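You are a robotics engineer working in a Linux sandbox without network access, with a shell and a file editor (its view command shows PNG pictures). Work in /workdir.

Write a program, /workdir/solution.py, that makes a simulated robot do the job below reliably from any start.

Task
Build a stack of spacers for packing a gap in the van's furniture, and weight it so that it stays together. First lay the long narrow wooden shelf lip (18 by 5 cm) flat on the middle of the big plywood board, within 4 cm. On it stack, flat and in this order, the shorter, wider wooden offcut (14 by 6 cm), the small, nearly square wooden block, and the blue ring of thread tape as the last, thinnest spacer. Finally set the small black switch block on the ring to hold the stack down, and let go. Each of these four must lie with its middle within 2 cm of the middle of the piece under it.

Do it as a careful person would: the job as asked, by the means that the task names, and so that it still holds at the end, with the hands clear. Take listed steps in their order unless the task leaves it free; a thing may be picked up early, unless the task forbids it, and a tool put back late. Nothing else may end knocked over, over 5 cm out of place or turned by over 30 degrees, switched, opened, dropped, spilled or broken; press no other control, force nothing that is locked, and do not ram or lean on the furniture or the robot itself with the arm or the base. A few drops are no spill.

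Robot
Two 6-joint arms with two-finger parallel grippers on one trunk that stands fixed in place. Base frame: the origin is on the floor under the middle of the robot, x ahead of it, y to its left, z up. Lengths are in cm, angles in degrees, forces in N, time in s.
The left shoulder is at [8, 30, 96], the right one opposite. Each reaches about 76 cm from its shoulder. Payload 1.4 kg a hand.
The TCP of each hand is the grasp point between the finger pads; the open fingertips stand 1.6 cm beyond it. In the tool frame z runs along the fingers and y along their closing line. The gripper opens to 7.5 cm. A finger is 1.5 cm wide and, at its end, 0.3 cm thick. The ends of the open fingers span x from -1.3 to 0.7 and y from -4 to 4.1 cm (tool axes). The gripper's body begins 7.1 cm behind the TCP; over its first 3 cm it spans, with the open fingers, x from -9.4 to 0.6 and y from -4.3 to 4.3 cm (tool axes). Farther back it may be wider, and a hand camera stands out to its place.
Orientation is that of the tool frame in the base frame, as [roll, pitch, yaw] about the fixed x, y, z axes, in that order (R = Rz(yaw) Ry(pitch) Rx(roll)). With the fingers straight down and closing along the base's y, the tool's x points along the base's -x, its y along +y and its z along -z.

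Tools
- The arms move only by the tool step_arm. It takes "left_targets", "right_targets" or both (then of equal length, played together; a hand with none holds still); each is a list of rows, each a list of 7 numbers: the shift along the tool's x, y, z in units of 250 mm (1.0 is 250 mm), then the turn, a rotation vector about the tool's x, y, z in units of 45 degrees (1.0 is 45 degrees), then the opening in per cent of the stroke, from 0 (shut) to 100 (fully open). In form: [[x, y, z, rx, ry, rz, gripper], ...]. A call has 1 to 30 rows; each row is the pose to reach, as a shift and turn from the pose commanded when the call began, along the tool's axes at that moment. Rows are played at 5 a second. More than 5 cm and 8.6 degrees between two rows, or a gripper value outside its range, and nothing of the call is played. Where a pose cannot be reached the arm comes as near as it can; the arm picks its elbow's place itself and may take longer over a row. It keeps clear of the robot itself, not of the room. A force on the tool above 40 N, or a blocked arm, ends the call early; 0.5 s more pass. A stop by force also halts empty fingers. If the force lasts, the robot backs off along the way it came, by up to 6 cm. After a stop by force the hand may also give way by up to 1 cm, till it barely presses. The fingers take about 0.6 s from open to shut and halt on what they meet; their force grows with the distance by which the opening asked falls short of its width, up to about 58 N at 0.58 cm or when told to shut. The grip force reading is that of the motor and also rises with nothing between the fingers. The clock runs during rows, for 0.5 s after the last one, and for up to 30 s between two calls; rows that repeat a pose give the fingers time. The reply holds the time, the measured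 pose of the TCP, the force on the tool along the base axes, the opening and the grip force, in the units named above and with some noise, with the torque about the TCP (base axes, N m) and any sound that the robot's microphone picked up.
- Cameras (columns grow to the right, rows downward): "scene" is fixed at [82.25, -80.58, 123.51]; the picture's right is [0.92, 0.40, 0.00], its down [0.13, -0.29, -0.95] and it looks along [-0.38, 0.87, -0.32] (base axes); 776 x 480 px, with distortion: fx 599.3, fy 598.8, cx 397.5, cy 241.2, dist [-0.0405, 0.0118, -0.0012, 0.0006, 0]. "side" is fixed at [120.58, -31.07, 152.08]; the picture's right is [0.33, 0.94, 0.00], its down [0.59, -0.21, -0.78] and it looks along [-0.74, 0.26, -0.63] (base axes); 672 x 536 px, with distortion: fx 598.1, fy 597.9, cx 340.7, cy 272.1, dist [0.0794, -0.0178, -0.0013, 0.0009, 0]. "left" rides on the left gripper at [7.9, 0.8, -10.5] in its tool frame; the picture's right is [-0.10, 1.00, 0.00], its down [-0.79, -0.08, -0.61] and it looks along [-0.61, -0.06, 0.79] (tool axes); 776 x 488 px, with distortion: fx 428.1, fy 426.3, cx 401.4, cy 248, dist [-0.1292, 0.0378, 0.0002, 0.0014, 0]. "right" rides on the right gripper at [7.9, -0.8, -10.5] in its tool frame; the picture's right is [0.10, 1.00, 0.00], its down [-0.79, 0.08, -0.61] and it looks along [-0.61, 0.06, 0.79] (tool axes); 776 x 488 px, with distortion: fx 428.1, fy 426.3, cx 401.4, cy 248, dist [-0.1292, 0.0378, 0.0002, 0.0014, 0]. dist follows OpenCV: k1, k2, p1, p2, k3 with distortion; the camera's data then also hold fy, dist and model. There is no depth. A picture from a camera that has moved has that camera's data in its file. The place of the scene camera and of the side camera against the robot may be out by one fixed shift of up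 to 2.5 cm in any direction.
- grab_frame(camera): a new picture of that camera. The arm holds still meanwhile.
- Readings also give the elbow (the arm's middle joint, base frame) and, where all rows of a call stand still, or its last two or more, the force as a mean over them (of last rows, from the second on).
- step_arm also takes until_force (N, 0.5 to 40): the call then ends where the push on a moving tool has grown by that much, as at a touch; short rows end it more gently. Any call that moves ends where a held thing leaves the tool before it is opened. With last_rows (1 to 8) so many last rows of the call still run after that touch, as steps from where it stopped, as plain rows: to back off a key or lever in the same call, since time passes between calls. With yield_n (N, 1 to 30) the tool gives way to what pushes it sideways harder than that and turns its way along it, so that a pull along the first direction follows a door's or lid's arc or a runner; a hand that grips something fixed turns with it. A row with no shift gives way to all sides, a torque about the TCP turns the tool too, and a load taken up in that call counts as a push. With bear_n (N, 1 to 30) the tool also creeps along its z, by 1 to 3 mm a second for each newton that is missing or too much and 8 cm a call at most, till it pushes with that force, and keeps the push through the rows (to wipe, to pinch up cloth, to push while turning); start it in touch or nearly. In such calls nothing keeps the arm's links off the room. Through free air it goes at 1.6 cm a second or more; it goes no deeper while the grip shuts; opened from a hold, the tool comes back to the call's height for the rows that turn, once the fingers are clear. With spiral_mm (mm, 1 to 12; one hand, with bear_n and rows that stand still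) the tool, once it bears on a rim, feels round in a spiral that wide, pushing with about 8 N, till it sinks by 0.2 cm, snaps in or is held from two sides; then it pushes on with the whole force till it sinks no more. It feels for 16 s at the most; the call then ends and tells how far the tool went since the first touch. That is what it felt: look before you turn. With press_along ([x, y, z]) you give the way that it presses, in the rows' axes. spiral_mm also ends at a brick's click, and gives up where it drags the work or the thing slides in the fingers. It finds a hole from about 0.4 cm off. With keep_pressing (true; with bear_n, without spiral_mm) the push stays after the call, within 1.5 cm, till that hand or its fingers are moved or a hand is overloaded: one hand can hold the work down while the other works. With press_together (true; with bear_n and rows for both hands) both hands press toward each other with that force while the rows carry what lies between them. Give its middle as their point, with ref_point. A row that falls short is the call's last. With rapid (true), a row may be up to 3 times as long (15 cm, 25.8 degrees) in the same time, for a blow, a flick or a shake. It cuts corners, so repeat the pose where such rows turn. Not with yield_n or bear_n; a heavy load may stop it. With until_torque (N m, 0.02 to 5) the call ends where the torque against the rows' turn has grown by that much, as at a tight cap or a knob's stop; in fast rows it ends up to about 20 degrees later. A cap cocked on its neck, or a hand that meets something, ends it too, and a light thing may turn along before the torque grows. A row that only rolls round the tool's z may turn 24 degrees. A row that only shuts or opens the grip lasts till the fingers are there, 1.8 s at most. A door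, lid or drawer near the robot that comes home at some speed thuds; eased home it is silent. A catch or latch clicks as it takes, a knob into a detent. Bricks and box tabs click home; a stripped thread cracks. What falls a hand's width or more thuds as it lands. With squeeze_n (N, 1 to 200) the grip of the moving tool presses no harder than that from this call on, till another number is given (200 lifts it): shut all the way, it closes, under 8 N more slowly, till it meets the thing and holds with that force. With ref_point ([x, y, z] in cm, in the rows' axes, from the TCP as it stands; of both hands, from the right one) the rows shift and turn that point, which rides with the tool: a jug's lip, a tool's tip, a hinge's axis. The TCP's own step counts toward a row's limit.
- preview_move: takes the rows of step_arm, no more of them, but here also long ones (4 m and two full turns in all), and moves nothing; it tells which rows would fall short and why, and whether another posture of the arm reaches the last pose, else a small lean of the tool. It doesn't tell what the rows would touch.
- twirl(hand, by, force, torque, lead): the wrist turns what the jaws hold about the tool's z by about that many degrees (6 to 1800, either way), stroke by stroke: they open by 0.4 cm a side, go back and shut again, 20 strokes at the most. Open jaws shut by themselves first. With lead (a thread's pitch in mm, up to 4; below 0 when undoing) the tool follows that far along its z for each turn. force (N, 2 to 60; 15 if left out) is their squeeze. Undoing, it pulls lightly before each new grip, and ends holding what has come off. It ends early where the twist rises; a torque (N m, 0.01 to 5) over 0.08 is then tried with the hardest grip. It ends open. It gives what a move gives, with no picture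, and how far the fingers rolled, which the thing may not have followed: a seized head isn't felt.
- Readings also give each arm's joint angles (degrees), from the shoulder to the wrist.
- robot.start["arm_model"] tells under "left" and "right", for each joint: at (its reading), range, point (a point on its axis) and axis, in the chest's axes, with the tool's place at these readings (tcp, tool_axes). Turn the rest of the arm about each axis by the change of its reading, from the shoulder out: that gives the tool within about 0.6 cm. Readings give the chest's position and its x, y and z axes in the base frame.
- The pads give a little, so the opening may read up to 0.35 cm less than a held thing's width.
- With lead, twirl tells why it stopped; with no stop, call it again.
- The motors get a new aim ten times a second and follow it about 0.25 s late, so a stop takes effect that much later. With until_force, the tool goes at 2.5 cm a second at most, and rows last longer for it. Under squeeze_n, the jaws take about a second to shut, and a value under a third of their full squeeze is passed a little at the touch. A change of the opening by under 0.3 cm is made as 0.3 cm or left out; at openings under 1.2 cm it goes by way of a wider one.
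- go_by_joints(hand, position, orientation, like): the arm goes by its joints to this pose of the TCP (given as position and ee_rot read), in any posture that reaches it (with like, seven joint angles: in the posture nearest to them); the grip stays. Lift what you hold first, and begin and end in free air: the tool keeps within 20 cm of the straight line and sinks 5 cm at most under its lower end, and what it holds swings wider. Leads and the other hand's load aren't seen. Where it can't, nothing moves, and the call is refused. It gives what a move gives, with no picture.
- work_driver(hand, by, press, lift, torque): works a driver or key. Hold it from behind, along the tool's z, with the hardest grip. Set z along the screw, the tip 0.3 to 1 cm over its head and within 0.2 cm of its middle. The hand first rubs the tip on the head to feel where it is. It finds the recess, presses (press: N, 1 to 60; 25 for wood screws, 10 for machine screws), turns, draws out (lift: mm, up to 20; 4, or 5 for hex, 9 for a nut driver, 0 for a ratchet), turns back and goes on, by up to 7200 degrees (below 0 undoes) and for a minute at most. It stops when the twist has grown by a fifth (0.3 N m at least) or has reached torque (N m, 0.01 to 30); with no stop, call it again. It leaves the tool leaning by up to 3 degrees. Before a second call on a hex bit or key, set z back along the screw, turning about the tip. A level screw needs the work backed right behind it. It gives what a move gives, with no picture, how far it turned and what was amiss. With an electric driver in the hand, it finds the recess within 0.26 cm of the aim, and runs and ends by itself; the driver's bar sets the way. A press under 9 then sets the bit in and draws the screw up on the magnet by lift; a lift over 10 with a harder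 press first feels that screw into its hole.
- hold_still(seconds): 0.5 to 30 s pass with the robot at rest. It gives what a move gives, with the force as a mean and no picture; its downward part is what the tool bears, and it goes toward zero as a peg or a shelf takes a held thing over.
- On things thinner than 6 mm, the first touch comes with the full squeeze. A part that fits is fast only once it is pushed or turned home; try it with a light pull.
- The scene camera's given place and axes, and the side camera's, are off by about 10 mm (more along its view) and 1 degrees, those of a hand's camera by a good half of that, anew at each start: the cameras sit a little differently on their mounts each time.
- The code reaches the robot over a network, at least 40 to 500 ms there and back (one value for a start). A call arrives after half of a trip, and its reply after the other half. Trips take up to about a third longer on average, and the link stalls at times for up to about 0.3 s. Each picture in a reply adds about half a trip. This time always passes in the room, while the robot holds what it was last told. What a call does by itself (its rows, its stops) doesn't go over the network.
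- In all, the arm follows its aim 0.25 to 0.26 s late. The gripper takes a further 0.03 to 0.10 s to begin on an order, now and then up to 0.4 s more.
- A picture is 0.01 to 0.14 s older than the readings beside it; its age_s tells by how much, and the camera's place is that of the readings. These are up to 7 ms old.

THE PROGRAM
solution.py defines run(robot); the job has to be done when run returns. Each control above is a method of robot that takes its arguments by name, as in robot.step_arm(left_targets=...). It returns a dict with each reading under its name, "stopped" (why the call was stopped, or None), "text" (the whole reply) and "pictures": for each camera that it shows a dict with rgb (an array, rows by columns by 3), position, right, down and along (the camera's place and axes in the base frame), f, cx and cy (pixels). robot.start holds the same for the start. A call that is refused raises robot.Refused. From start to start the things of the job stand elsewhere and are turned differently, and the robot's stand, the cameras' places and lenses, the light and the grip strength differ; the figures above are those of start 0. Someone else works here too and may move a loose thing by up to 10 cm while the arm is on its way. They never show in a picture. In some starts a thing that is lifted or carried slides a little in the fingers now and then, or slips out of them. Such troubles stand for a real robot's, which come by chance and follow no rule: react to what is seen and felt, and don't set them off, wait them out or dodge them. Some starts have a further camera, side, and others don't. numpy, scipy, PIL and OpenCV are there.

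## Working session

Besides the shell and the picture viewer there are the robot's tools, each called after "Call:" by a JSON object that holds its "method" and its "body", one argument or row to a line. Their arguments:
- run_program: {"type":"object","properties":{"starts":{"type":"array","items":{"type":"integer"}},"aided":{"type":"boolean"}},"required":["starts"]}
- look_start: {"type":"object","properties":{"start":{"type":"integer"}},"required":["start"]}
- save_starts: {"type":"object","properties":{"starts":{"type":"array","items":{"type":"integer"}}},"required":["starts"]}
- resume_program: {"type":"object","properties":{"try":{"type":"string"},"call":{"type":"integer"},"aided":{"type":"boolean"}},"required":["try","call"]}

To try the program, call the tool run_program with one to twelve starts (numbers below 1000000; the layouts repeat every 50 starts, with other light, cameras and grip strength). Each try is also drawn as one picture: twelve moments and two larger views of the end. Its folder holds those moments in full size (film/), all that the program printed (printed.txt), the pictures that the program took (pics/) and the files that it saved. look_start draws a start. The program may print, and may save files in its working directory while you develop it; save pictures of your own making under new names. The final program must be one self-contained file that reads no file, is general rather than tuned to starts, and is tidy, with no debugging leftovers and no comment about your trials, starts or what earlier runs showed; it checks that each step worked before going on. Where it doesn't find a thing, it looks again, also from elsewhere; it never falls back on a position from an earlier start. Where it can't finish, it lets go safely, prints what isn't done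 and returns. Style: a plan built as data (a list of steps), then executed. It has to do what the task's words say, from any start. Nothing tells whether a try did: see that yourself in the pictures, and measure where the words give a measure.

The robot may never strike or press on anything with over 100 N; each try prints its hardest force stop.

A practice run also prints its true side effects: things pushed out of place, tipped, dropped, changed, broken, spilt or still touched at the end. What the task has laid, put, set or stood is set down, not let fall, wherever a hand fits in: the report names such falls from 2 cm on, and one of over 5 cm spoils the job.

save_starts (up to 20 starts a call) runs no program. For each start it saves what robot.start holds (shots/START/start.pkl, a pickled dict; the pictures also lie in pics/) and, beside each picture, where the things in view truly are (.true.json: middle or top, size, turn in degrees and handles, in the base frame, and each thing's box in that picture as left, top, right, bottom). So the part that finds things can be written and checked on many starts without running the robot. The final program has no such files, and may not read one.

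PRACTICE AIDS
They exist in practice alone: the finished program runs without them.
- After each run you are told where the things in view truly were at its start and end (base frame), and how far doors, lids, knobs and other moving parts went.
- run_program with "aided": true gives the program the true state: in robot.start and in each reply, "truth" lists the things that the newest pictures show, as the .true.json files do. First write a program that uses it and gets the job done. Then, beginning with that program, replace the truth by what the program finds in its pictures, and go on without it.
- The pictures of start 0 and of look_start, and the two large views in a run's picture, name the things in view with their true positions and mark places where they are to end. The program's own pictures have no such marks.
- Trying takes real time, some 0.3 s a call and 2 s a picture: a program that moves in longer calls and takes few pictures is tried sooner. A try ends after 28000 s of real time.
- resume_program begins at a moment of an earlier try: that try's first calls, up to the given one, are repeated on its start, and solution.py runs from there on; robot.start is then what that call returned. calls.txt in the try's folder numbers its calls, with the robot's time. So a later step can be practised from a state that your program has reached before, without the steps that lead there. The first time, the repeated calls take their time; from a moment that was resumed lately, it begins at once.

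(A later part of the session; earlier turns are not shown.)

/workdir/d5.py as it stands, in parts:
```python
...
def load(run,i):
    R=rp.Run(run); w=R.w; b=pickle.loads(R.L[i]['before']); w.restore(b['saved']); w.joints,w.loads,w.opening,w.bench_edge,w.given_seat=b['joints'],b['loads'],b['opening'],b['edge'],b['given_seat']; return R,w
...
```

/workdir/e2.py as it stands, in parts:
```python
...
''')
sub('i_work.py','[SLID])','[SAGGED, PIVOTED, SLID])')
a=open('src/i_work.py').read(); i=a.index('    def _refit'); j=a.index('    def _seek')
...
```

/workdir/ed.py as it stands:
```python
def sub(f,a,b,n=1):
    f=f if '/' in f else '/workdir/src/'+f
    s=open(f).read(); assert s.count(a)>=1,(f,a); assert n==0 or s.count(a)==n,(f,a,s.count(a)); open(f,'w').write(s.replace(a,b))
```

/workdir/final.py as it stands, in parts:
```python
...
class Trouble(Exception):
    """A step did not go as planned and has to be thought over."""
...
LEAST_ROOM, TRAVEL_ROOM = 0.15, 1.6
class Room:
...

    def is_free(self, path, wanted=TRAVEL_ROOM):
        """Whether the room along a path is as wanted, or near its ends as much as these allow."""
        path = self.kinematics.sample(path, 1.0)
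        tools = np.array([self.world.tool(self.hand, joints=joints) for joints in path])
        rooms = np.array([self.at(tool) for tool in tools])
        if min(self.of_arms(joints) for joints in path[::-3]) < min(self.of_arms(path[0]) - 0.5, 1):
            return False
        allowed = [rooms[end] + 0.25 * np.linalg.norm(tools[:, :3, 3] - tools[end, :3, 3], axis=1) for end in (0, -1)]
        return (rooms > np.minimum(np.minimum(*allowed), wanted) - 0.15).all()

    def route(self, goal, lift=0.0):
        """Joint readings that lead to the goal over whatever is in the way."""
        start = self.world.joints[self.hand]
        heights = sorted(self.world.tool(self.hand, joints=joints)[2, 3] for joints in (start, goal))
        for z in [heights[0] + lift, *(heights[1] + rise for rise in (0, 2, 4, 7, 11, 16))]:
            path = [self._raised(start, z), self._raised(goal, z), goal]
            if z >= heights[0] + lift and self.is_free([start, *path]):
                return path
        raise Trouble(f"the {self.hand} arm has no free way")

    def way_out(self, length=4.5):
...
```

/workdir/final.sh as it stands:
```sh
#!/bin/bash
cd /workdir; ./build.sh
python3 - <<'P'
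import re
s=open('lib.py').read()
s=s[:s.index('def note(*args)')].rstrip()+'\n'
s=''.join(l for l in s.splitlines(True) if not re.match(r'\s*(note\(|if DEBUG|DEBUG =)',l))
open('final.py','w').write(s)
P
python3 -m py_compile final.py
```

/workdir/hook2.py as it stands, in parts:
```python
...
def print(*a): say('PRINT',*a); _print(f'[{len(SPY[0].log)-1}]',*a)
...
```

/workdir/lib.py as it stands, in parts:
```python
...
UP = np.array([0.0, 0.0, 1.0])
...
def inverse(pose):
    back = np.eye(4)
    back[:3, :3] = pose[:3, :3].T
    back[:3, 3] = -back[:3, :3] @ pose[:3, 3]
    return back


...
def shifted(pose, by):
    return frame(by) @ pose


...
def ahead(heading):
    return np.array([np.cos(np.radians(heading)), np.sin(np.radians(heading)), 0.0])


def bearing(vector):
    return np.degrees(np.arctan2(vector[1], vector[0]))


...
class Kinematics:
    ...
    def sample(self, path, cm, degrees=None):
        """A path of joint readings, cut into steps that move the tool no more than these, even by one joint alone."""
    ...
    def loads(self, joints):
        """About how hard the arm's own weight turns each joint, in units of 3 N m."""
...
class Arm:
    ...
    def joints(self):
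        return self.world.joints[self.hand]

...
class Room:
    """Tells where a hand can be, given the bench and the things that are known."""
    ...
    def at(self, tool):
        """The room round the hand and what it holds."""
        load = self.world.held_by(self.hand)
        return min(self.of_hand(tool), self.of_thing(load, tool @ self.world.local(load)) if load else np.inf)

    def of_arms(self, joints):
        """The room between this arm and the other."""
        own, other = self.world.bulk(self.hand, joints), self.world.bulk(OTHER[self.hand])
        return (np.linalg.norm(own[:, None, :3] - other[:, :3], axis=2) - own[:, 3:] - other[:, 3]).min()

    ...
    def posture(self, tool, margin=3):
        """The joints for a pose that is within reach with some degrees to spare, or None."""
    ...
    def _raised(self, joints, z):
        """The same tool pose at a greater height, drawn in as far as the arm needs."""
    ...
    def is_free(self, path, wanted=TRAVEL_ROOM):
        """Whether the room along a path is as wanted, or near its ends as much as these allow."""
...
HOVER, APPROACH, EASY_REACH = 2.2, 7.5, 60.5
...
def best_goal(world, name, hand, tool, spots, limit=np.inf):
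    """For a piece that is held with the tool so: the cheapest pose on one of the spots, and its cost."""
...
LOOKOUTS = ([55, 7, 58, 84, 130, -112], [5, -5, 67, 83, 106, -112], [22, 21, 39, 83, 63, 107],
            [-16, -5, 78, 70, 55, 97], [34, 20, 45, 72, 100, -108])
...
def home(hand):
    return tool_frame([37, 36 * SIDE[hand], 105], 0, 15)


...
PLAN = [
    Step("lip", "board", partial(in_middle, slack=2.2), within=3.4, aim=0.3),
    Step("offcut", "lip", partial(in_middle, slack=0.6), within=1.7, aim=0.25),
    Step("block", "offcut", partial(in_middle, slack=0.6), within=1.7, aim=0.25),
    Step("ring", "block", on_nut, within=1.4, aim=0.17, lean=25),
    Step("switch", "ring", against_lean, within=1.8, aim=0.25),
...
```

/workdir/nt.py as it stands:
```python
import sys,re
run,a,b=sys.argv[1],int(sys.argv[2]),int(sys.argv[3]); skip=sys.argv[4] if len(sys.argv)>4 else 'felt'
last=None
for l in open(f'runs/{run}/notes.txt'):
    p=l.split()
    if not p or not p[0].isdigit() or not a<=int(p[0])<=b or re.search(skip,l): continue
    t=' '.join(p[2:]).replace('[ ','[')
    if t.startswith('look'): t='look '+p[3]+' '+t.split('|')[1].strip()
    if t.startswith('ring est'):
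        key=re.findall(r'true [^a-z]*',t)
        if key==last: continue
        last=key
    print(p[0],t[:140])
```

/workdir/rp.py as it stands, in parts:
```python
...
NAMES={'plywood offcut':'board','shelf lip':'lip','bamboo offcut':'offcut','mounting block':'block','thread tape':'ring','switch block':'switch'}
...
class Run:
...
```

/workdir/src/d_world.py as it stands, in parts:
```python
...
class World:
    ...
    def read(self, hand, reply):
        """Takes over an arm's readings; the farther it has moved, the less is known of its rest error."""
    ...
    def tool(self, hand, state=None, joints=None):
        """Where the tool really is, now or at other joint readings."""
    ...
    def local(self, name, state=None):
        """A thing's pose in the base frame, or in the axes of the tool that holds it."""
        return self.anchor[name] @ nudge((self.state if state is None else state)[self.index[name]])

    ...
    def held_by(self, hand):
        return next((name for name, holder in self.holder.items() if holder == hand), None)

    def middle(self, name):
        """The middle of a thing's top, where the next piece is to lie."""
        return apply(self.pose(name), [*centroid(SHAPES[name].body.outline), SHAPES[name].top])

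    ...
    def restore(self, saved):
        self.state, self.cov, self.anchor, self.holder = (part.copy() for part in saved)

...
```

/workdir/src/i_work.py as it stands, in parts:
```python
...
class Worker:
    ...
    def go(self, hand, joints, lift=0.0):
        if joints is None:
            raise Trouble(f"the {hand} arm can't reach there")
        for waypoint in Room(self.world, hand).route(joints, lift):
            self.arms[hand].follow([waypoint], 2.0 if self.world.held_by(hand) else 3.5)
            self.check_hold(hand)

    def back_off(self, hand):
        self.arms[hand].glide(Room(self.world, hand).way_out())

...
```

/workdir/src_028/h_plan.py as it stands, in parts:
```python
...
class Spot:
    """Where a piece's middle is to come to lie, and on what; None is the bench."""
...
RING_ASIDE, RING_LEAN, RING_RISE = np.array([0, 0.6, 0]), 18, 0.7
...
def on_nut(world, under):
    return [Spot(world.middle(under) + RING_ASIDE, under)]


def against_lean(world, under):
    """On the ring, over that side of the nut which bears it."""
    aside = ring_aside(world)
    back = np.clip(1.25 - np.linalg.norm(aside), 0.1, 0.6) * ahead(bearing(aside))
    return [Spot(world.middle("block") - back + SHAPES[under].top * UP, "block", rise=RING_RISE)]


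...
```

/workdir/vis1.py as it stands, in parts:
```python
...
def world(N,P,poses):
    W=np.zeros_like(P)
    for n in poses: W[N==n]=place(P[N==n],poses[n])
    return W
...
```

```bash
cd /workdir; python3 nt.py 029_start51 26 42 felt | cut -c1-150; python3 nt.py 029_start53 20 36 felt | cut -c1-150; cat > d7.py <<'E'
import sys,rp
from rp import *
R=Run(sys.argv[1]); h=sys.argv[2]; i=int(sys.argv[3])
w=R.w; b=pickle.loads(R.L[i+1]['before']); w.restore(b['saved']); w.joints,w.loads,w.opening,w.given_seat,w.bench_edge=b['joints'],b['loads'],b['opening'],b['given_seat'],b['edge']
room=Room(w,h); print(w.tool(h)[:3,3],w.joints[h],'room',room.at(w.tool(h)),w.held_by(h))
if w.held_by(h):
    n=w.held_by(h); st=[s for s in PLAN if s.piece==n][0]; g=best_goal(w,n,h,inverse(w.local(n)),st.spots(w,st.under))[0]
    goal=room.posture(shifted(g,HOVER*UP)@inverse(w.local(n)),0.5); lift=2.5
else: goal=np.array(LOOKOUTS[0],float) if len(sys.argv)<5 else room.posture(home(h)); lift=0
start=w.joints[h]; hs=sorted(w.tool(h,joints=j)[2,3] for j in (start,goal)); print('goal',goal,hs)
for z in [hs[0]+lift,*(hs[1]+r for r in (0,2,4,7,11,16))]:
    path=[room._raised(start,z),room._raised(goal,z),goal]; P=room.kinematics.sample([start,*path],1.0)
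    r=np.array([room.at(w.tool(h,joints=j)) for j in P]); print(round(z,1),room.is_free([start,*path]),[w.tool(h,joints=j)[:3,3].round(1).tolist() for j in path[:2]],'rooms',r[:7].round(1),r.min().round(1),r.argmin(),len(r),r[-4:].round(1),'arms',round(min(room.of_arms(j) for j in P),1))
E
python3 d7.py 029_start51 left 32; python3 d7.py 029_start53 left 28
```

```text
26 gripped lip 4.96 of 4.97
28 STOPPED stopped in row 5 (left hand): the held thing left the tool; the commanded pose is now the measured one
30 PRINT Trouble: the left arm was stopped: stopped in row 5 (left hand): the held thing left the tool; the commanded pose is now the measured 
31 PRINT Trouble: the shelf lip has slipped out of the fingers
32 PRINT Trouble: the left arm has no free way
37 look l 
37 GRIP lip left at [55.92 24.94 90. ] yaw 39 hd 39 tilt 34 short 6.9 edge 41.4
41 look l lip=31/31
41 lineup 7.5 [-0.06 -0.02 -0.1 ] 0.3
21 look l lip=31/32
21 lineup 3.2 [0.02 -0.04 -0.12] 0.3
23 look l lip=34/36
23 lineup 0 [-0.04 0. -0.04] 0.3
25 gripped lip 4.96 of 4.97
28 look l lip=22/24
28 PRINT Trouble: the left arm has no free way
35 look l lip=24/24 boa=28/29
35 seen lip [-0.26 0.27 1.63] lean 1.3 true [59.4 -1.2] 93.0 tilt 2
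[49.51 19.65 94.75] [ 21.8   22.67  88.36  44.49 123.7   51.19] room 1.3747640852103118 None
goal [  55.    7.   58.   84.  130. -112.] [np.float64(94.74693190176245), np.float64(123.64928795366549)]
94.7 False [[49.5, 19.6, 94.7], [37.5, 9.0, 123.6]] rooms [1.4 1.4 1.3 1.3 1.2 1.2 1.1] 1.1 9 165 [28.1 28.3 28.5 28.5] arms 27.7
123.6 False [[49.5, 19.6, 94.7], [37.5, 9.0, 123.6]] rooms [1.4 1.4 1.3 1.3 1.2 1.2 1.1] 1.1 9 165 [28.1 28.3 28.5 28.5] arms 27.7
125.6 False [[49.5, 19.6, 94.7], [37.5, 9.0, 123.6]] rooms [1.4 1.4 1.3 1.3 1.2 1.2 1.1] 1.1 9 165 [28.1 28.3 28.5 28.5] arms 27.7
127.6 False [[49.5, 19.6, 94.7], [37.5, 9.0, 123.6]] rooms [1.4 1.4 1.3 1.3 1.2 1.2 1.1] 1.1 9 165 [28.1 28.3 28.5 28.5] arms 27.7
130.6 False [[49.5, 19.6, 94.7], [37.5, 9.0, 123.6]] rooms [1.4 1.4 1.3 1.3 1.2 1.2 1.1] 1.1 9 165 [28.1 28.3 28.5 28.5] arms 27.7
134.6 False [[49.5, 19.6, 94.7], [37.5, 9.0, 123.6]] rooms [1.4 1.4 1.3 1.3 1.2 1.2 1.1] 1.1 9 165 [28.1 28.3 28.5 28.5] arms 27.7
139.6 False [[49.5, 19.6, 94.7], [37.5, 9.0, 123.6]] rooms [1.4 1.4 1.3 1.3 1.2 1.2 1.1] 1.1 9 165 [28.1 28.3 28.5 28.5] arms 27.7
[44.74 18.88 94.93] [ 27.26  19.25  91.15  55.13 128.9   63.86] room 1.0968131928312523 lip
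goal [ 20.79  46.28  50.38  48.42  60.59 -40.11] [np.float64(94.9283376827895), np.float64(95.4631143255385)]
97.4 False [[44.7, 18.9, 97.4], [56.8, 4.9, 97.4]] rooms [1.1 1.1 1.2 1.6 2.1 2.  1.9] -0.9 36 104 [3.2 2.8 2.5 2.2] arms 32.6
95.5 False [[44.7, 18.9, 95.5], [56.8, 4.9, 95.5]] rooms [1.1 1.1 1.  1.  0.7 0.3 0.1] -2.6 43 96 [1.7 2.  2.2 2.2] arms 33.0
97.5 False [[44.7, 18.9, 97.5], [56.8, 4.9, 97.5]] rooms [1.1 1.1 1.2 1.6 2.2 2.  1.9] -0.9 62 104 [3.2 2.8 2.5 2.2] arms 32.6
99.5 False [[44.7, 18.9, 99.5], [55.0, 5.8, 99.5]] rooms [1.1 1.1 1.2 1.5 1.9 2.4 2.9] -0.5 49 107 [3.8 3.5 3.  2.2] arms 32.7
102.5 False [[44.7, 18.9, 102.5], [53.2, 6.7, 102.5]] rooms [1.1 1.1 1.1 1.4 1.8 2.2 2.7] 1.1 1 118 [3.7 3.5 3.  2.2] arms 32.7
106.5 False [[44.7, 18.9, 106.5], [50.5, 8.0, 106.5]] rooms [1.1 1.  1.  1.2 1.6 2.  2.4] 1.0 2 134 [3.7 3.5 3.  2.2] arms 32.7
111.5 False [[44.7, 18.9, 94.9], [44.2, 11.1, 111.5]] rooms [1.1 1.1 1.2 1.3 1.1 1.  1.1] 0.8 11 127 [3.5 3.4 2.8 2.2] arms 32.9
```

```bash
cd /workdir; python3 - <<'E'
from ed import sub
sub('g_room.py','def is_free(self, path, wanted=TRAVEL_ROOM):','def is_free(self, path, wanted):')
sub('g_room.py','''    def route(self, goal, lift=0.0):
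        """Joint readings that lead to the goal over whatever is in the way."""
        start = self.world.joints[self.hand]
        heights = sorted(self.world.tool(self.hand, joints=joints)[2, 3] for joints in (start, goal))
        for z in [heights[0] + lift, *(heights[1] + rise for rise in (0, 2, 4, 7, 11, 16))]:
            path = [self._raised(start, z), self._raised(goal, z), goal]
            if z >= heights[0] + lift and self.is_free([start, *path]):
                return path
        raise Trouble(f"the {self.hand} arm has no free way")
''','''    def route(self, goal, lift, wanted=TRAVEL_ROOM):
        """Joint readings that lead to the goal over whatever is in the way, or None."""
        start = self.world.joints[self.hand]
        low, high = sorted(self.world.tool(self.hand, joints=joints)[2, 3] for joints in (start, goal))
        for z in [low + lift, *(high + rise for rise in (0, 2, 4, 7, 11, 16)), low + 6, low + 11]:
            path = [self._raised(start, z), self._raised(goal, z), goal]
            if z >= low + lift and self.is_free([start, *path], wanted):
                return path
        return None
''')
sub('i_work.py','''        for waypoint in Room(self.world, hand).route(joints, lift):
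''','''        room = Room(self.world, hand)
        path = room.route(joints, lift)
        if path is None:
            self.back_off(hand)
            path = room.route(joints, lift) or room.route(joints, lift, TRAVEL_ROOM / 2)
        if path is None:
            raise Trouble(f"the {hand} arm has no free way")
        for waypoint in path:
''')
E
./mk.sh; ./final.sh; awk 'length>120{print FNR": "$0}' final.py; python3 sm.py 029 2>&1 | tail -14 | cut -c1-200
```

```text
   145 233s ring est [0.15 0.66] 19 true [0.2 0.6] 19
   180 285s ring est [0.24 0.45] 0 true [0.1 0.5] 0 switch est [ 0.02 -0.78] true [ 0. -0.8] 0
== runs/029_start64 190 342s
   14:lip-l39 42:rel 55:off-r49 84:rel 88:blo-r46 113:rel 117:rin-l52 144:rel 148:swi-l55 183:rel
   148 275s ring est [0.14 0.7 ] 18 true [0.2 0.7] 18
   187 334s ring est [0.06 0.53] 0 true [0.1 0.5] 0 switch est [ 0.24 -0.68] true [ 0.2 -0.7] 0
== runs/029_start66 189 360s
   14:lip-l43 43:rel 47:off-r43 75:rel 102:blo-r39 126:rel 130:rin-r43 154:rel 158:swi-r43 182:rel
   158 306s ring est [0.28 0.98] 17 true [0.3 1. ] 17
   186 352s ring est [0.23 0.87] 1 true [0.2 0.9] 0 switch est [ 0.07 -0.48] true [ 0. -0.5] 1
== runs/029_start81 184 328s
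   30:lip-l39 56:rel 60:off-r46 92:rel 96:blo-r46 122:rel 126:rin-r49 148:rel 152:swi-r52 178:rel
   152 276s ring est [-0. 0.85] 18 true [0. 0.9] 18
   182 322s ring est [-0.08 0.73] 0 true [0. 0.8] 0 switch est [ 0.18 -0.52] true [ 0.2 -0.5] 0
```

```bash
cd /workdir; cat > rg.py <<'E'
import glob,re,sys,numpy as np
for f in sorted(sum((glob.glob(f'runs/{a}*/notes.txt') for a in sys.argv[1:]),[])):
    L=open(f).read().splitlines(); s=''
    for i,l in enumerate(L):
        if 'GRIP ring' in l: g=re.search(r'ring (\w)\w+ .* hd (\S+) tilt (\S+)',l); 
        if 'RELEASE ring' in l:
            pre=[x for x in L[:i] if 'seen ring' in x][-1]; e=re.search(r'ring \[(.*?)\]',pre)[1].split()
            nx=[x for x in L[i:i+4] if 'ring est' in x]
            if nx:
                m=re.search(r'true \[(.*?)\] (\d+)',nx[0]); v=np.array(m[1].split(),float)
                s+=f" {g[1]} held[{float(e[0]):.1f} {float(e[1])+.6:.1f}] rel[{v[0]:.1f} {v[1]:.1f}]{m[2]}"
        if 'RELEASE switch' in l:
            nx=[x for x in L[i:i+4] if 'switch est' in x]
            if nx:
                m=re.findall(r'true \[(.*?)\] (\d+)',nx[0]); v,u=[np.array(k[0].split(),float) for k in m]
                s+=f" end[{v[0]:.1f} {v[1]:.1f}]{m[0][1]} sw[{u[0]:.1f} {u[1]:.1f}] d{np.linalg.norm(u-v):.1f}"
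    print(f[6:-10].replace('_start','.'),s)
E
python3 rg.py 027 028 029 | sort -k2,2
```

```text
28.81 
27.20  l held[0.1 0.5] rel[0.6 0.5]18 end[0.5 0.3]0 sw[-0.1 -0.7] d1.2
27.36  l held[0.1 0.6] rel[0.5 0.7]18 end[0.5 0.6]0 sw[-0.1 -0.7] d1.4
27.37  l held[0.1 0.6] rel[0.4 0.8]18 end[0.4 0.6]0 sw[-0.1 -0.7] d1.4
27.38  l held[0.0 0.4] rel[0.2 0.5]18 end[0.1 0.4]0 sw[0.1 -0.9] d1.3
28.56  l held[0.1 0.5] rel[0.4 0.7]18 end[0.3 0.5]0 sw[-0.2 -0.7] d1.3
28.60  l held[0.2 0.5] rel[0.5 0.6]18 end[0.4 0.4]0 sw[-0.3 -0.6] d1.2
28.65  l held[0.1 0.7] rel[0.2 0.8]18 end[0.1 0.6]0 sw[0.2 -0.7] d1.3
28.76  l held[0.1 0.5] rel[0.3 0.6]18 end[0.2 0.6]0 sw[0.0 -0.8] d1.4
28.78  l held[0.1 0.6] rel[0.3 0.7]18 end[0.2 0.6]0 sw[-0.2 -0.5] d1.2
28.86  l held[0.1 0.5] rel[0.7 0.5]18 end[0.5 0.4]0 sw[0.1 -0.7] d1.2
29.52  l held[-0.1 0.5] rel[0.1 0.6]18 end[0.1 0.5]0 sw[0.2 -0.6] d1.1
29.55  l held[0.0 0.6] rel[0.2 0.8]18 end[0.1 0.6]0 sw[0.0 -0.4] d1.0
29.59  l held[0.1 0.6] rel[0.2 0.8]18 end[0.1 0.6]0 sw[0.1 -0.8] d1.4
29.62  l held[0.1 0.6] rel[0.2 0.6]19 end[0.1 0.5]0 sw[0.0 -0.8] d1.3
29.64  l held[-0.0 0.5] rel[0.2 0.7]18 end[0.1 0.5]0 sw[0.2 -0.7] d1.2
27.32  r held[0.1 0.6] rel[0.4 0.9]17 end[0.3 0.7]0 sw[0.3 -0.4] d1.1
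27.35  r held[0.1 0.7] rel[0.4 1.0]17 end[0.4 0.9]0 sw[0.3 -0.1] d1.0
27.39  r held[-0.0 0.6] rel[0.2 0.9]18 end[0.2 0.9]0 sw[-0.2 -0.6] d1.6
27.7  r held[0.1 0.8] rel[0.4 1.1]17 end[0.3 0.9]0 sw[0.1 -0.3] d1.2
28.58  r held[0.2 0.6] rel[0.5 0.9]18 end[0.4 0.8]0 sw[0.3 -0.3] d1.1
28.61  r held[0.0 0.6] rel[0.3 0.9]17 end[0.2 0.7]0 sw[0.2 -0.8] d1.5
28.63  r held[0.0 0.6] rel[0.3 1.0]17 end[0.2 0.8]0 sw[0.0 -0.6] d1.4
28.67  r held[-0.0 0.5] rel[0.4 0.9]18 end[0.4 0.8]0 sw[0.4 -0.4] d1.2
28.84  r held[0.1 0.7] rel[0.5 1.0]17 end[0.4 0.9]0 sw[0.0 -0.6] d1.6
29.50  r held[0.1 0.6] rel[0.4 0.9]17 end[0.4 0.8]0 sw[0.0 -0.2] d1.1
29.51  r held[0.1 0.6] rel[0.4 0.9]17 end[0.3 0.8]0 sw[0.1 -0.6] d1.4
29.53  r held[0.1 0.6] rel[0.4 1.1]17 end[0.4 1.0]0 sw[-0.2 -0.4] d1.5
29.54  r held[0.2 0.7] rel[0.7 1.1]17 end[0.6 1.0]0 sw[0.2 -0.4] d1.5
29.57  r held[0.2 0.6] rel[0.5 1.0]17 end[0.4 0.9]0 sw[0.3 -0.4] d1.3
29.66  r held[0.1 0.7] rel[0.3 1.0]17 end[0.2 0.9]0 sw[0.0 -0.5] d1.4
29.81  r held[-0.1 0.6] rel[0.0 0.9]18 end[0.0 0.8]0 sw[0.2 -0.5] d1.3
```

```bash
cd /workdir; cat > rg2.py <<'E'
import rp,re
from rp import *
rows={'left':[],'right':[]}
for d in sorted(glob.glob('runs/02[789]*')):
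    N=open(d+'/notes.txt').read().splitlines(); rel=[l for l in N if 'RELEASE ring' in l]
    if not rel: continue
    i=int(rel[0].split()[0]); h=rel[0].split()[-1]; L=pickle.load(open(d+'/log.pkl','rb'))
    def t(k):
        T={NAMES[t['name']]:t for t in L[k].get('truth',[]) if t['name'] in NAMES}
        return (np.array(T['ring']['centre'])-T['block']['centre']) if 'ring' in T and 'block' in T else np.full(3,np.nan)
    j=next(k for k in range(i+1,len(L)) if L[k]['call']=='grab_frame')
    e=np.array(re.search(r'ring \[(.*?)\]',[l for l in N if 'seen ring' in l and int(l.split()[0])<=i][-1])[1].split(),float)+[0,.6,0]
    rows[h].append(np.r_[e,t(i),t(j)])
for h,v in rows.items(): print(h,len(v),np.nanmean(v,0),np.nanstd(v,0))
E
python3 rg2.py
```

```text
left 15 [0.07 0.56 0.05 0.24 0.47 2.73 0.33 0.66 2.55] [0.07 0.07 0.07 0.1  0.1  0.04 0.17 0.11 0.05]
right 16 [0.08 0.64 0.04 0.27 0.74 2.7  0.38 0.97 2.5 ] [0.08 0.06 0.03 0.12 0.05 0.   0.15 0.08 0.  ]
```

```bash
cd /workdir; python3 - <<'E'
from ed import sub
sub('h_plan.py','''    return [Spot(world.middle(under) + RING_ASIDE, under)]
''','''    point, hand = world.middle(under) + RING_ASIDE, world.holder["ring"]
    if hand:      # the hand's camera sees a held ring a little too near
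        point -= 0.2 * ahead(bearing(point - world.kinematics[hand].points[0]))
    return [Spot(point, under)]
''')
sub('h_plan.py','np.clip(1.25 - np.linalg.norm(aside), 0.1, 0.6)','np.clip(1.18 - np.linalg.norm(aside), 0.1, 0.55)')
E
./mk.sh; ./final.sh; rm -rf src_030; cp -r src src_030
```

```text
(no output)
```

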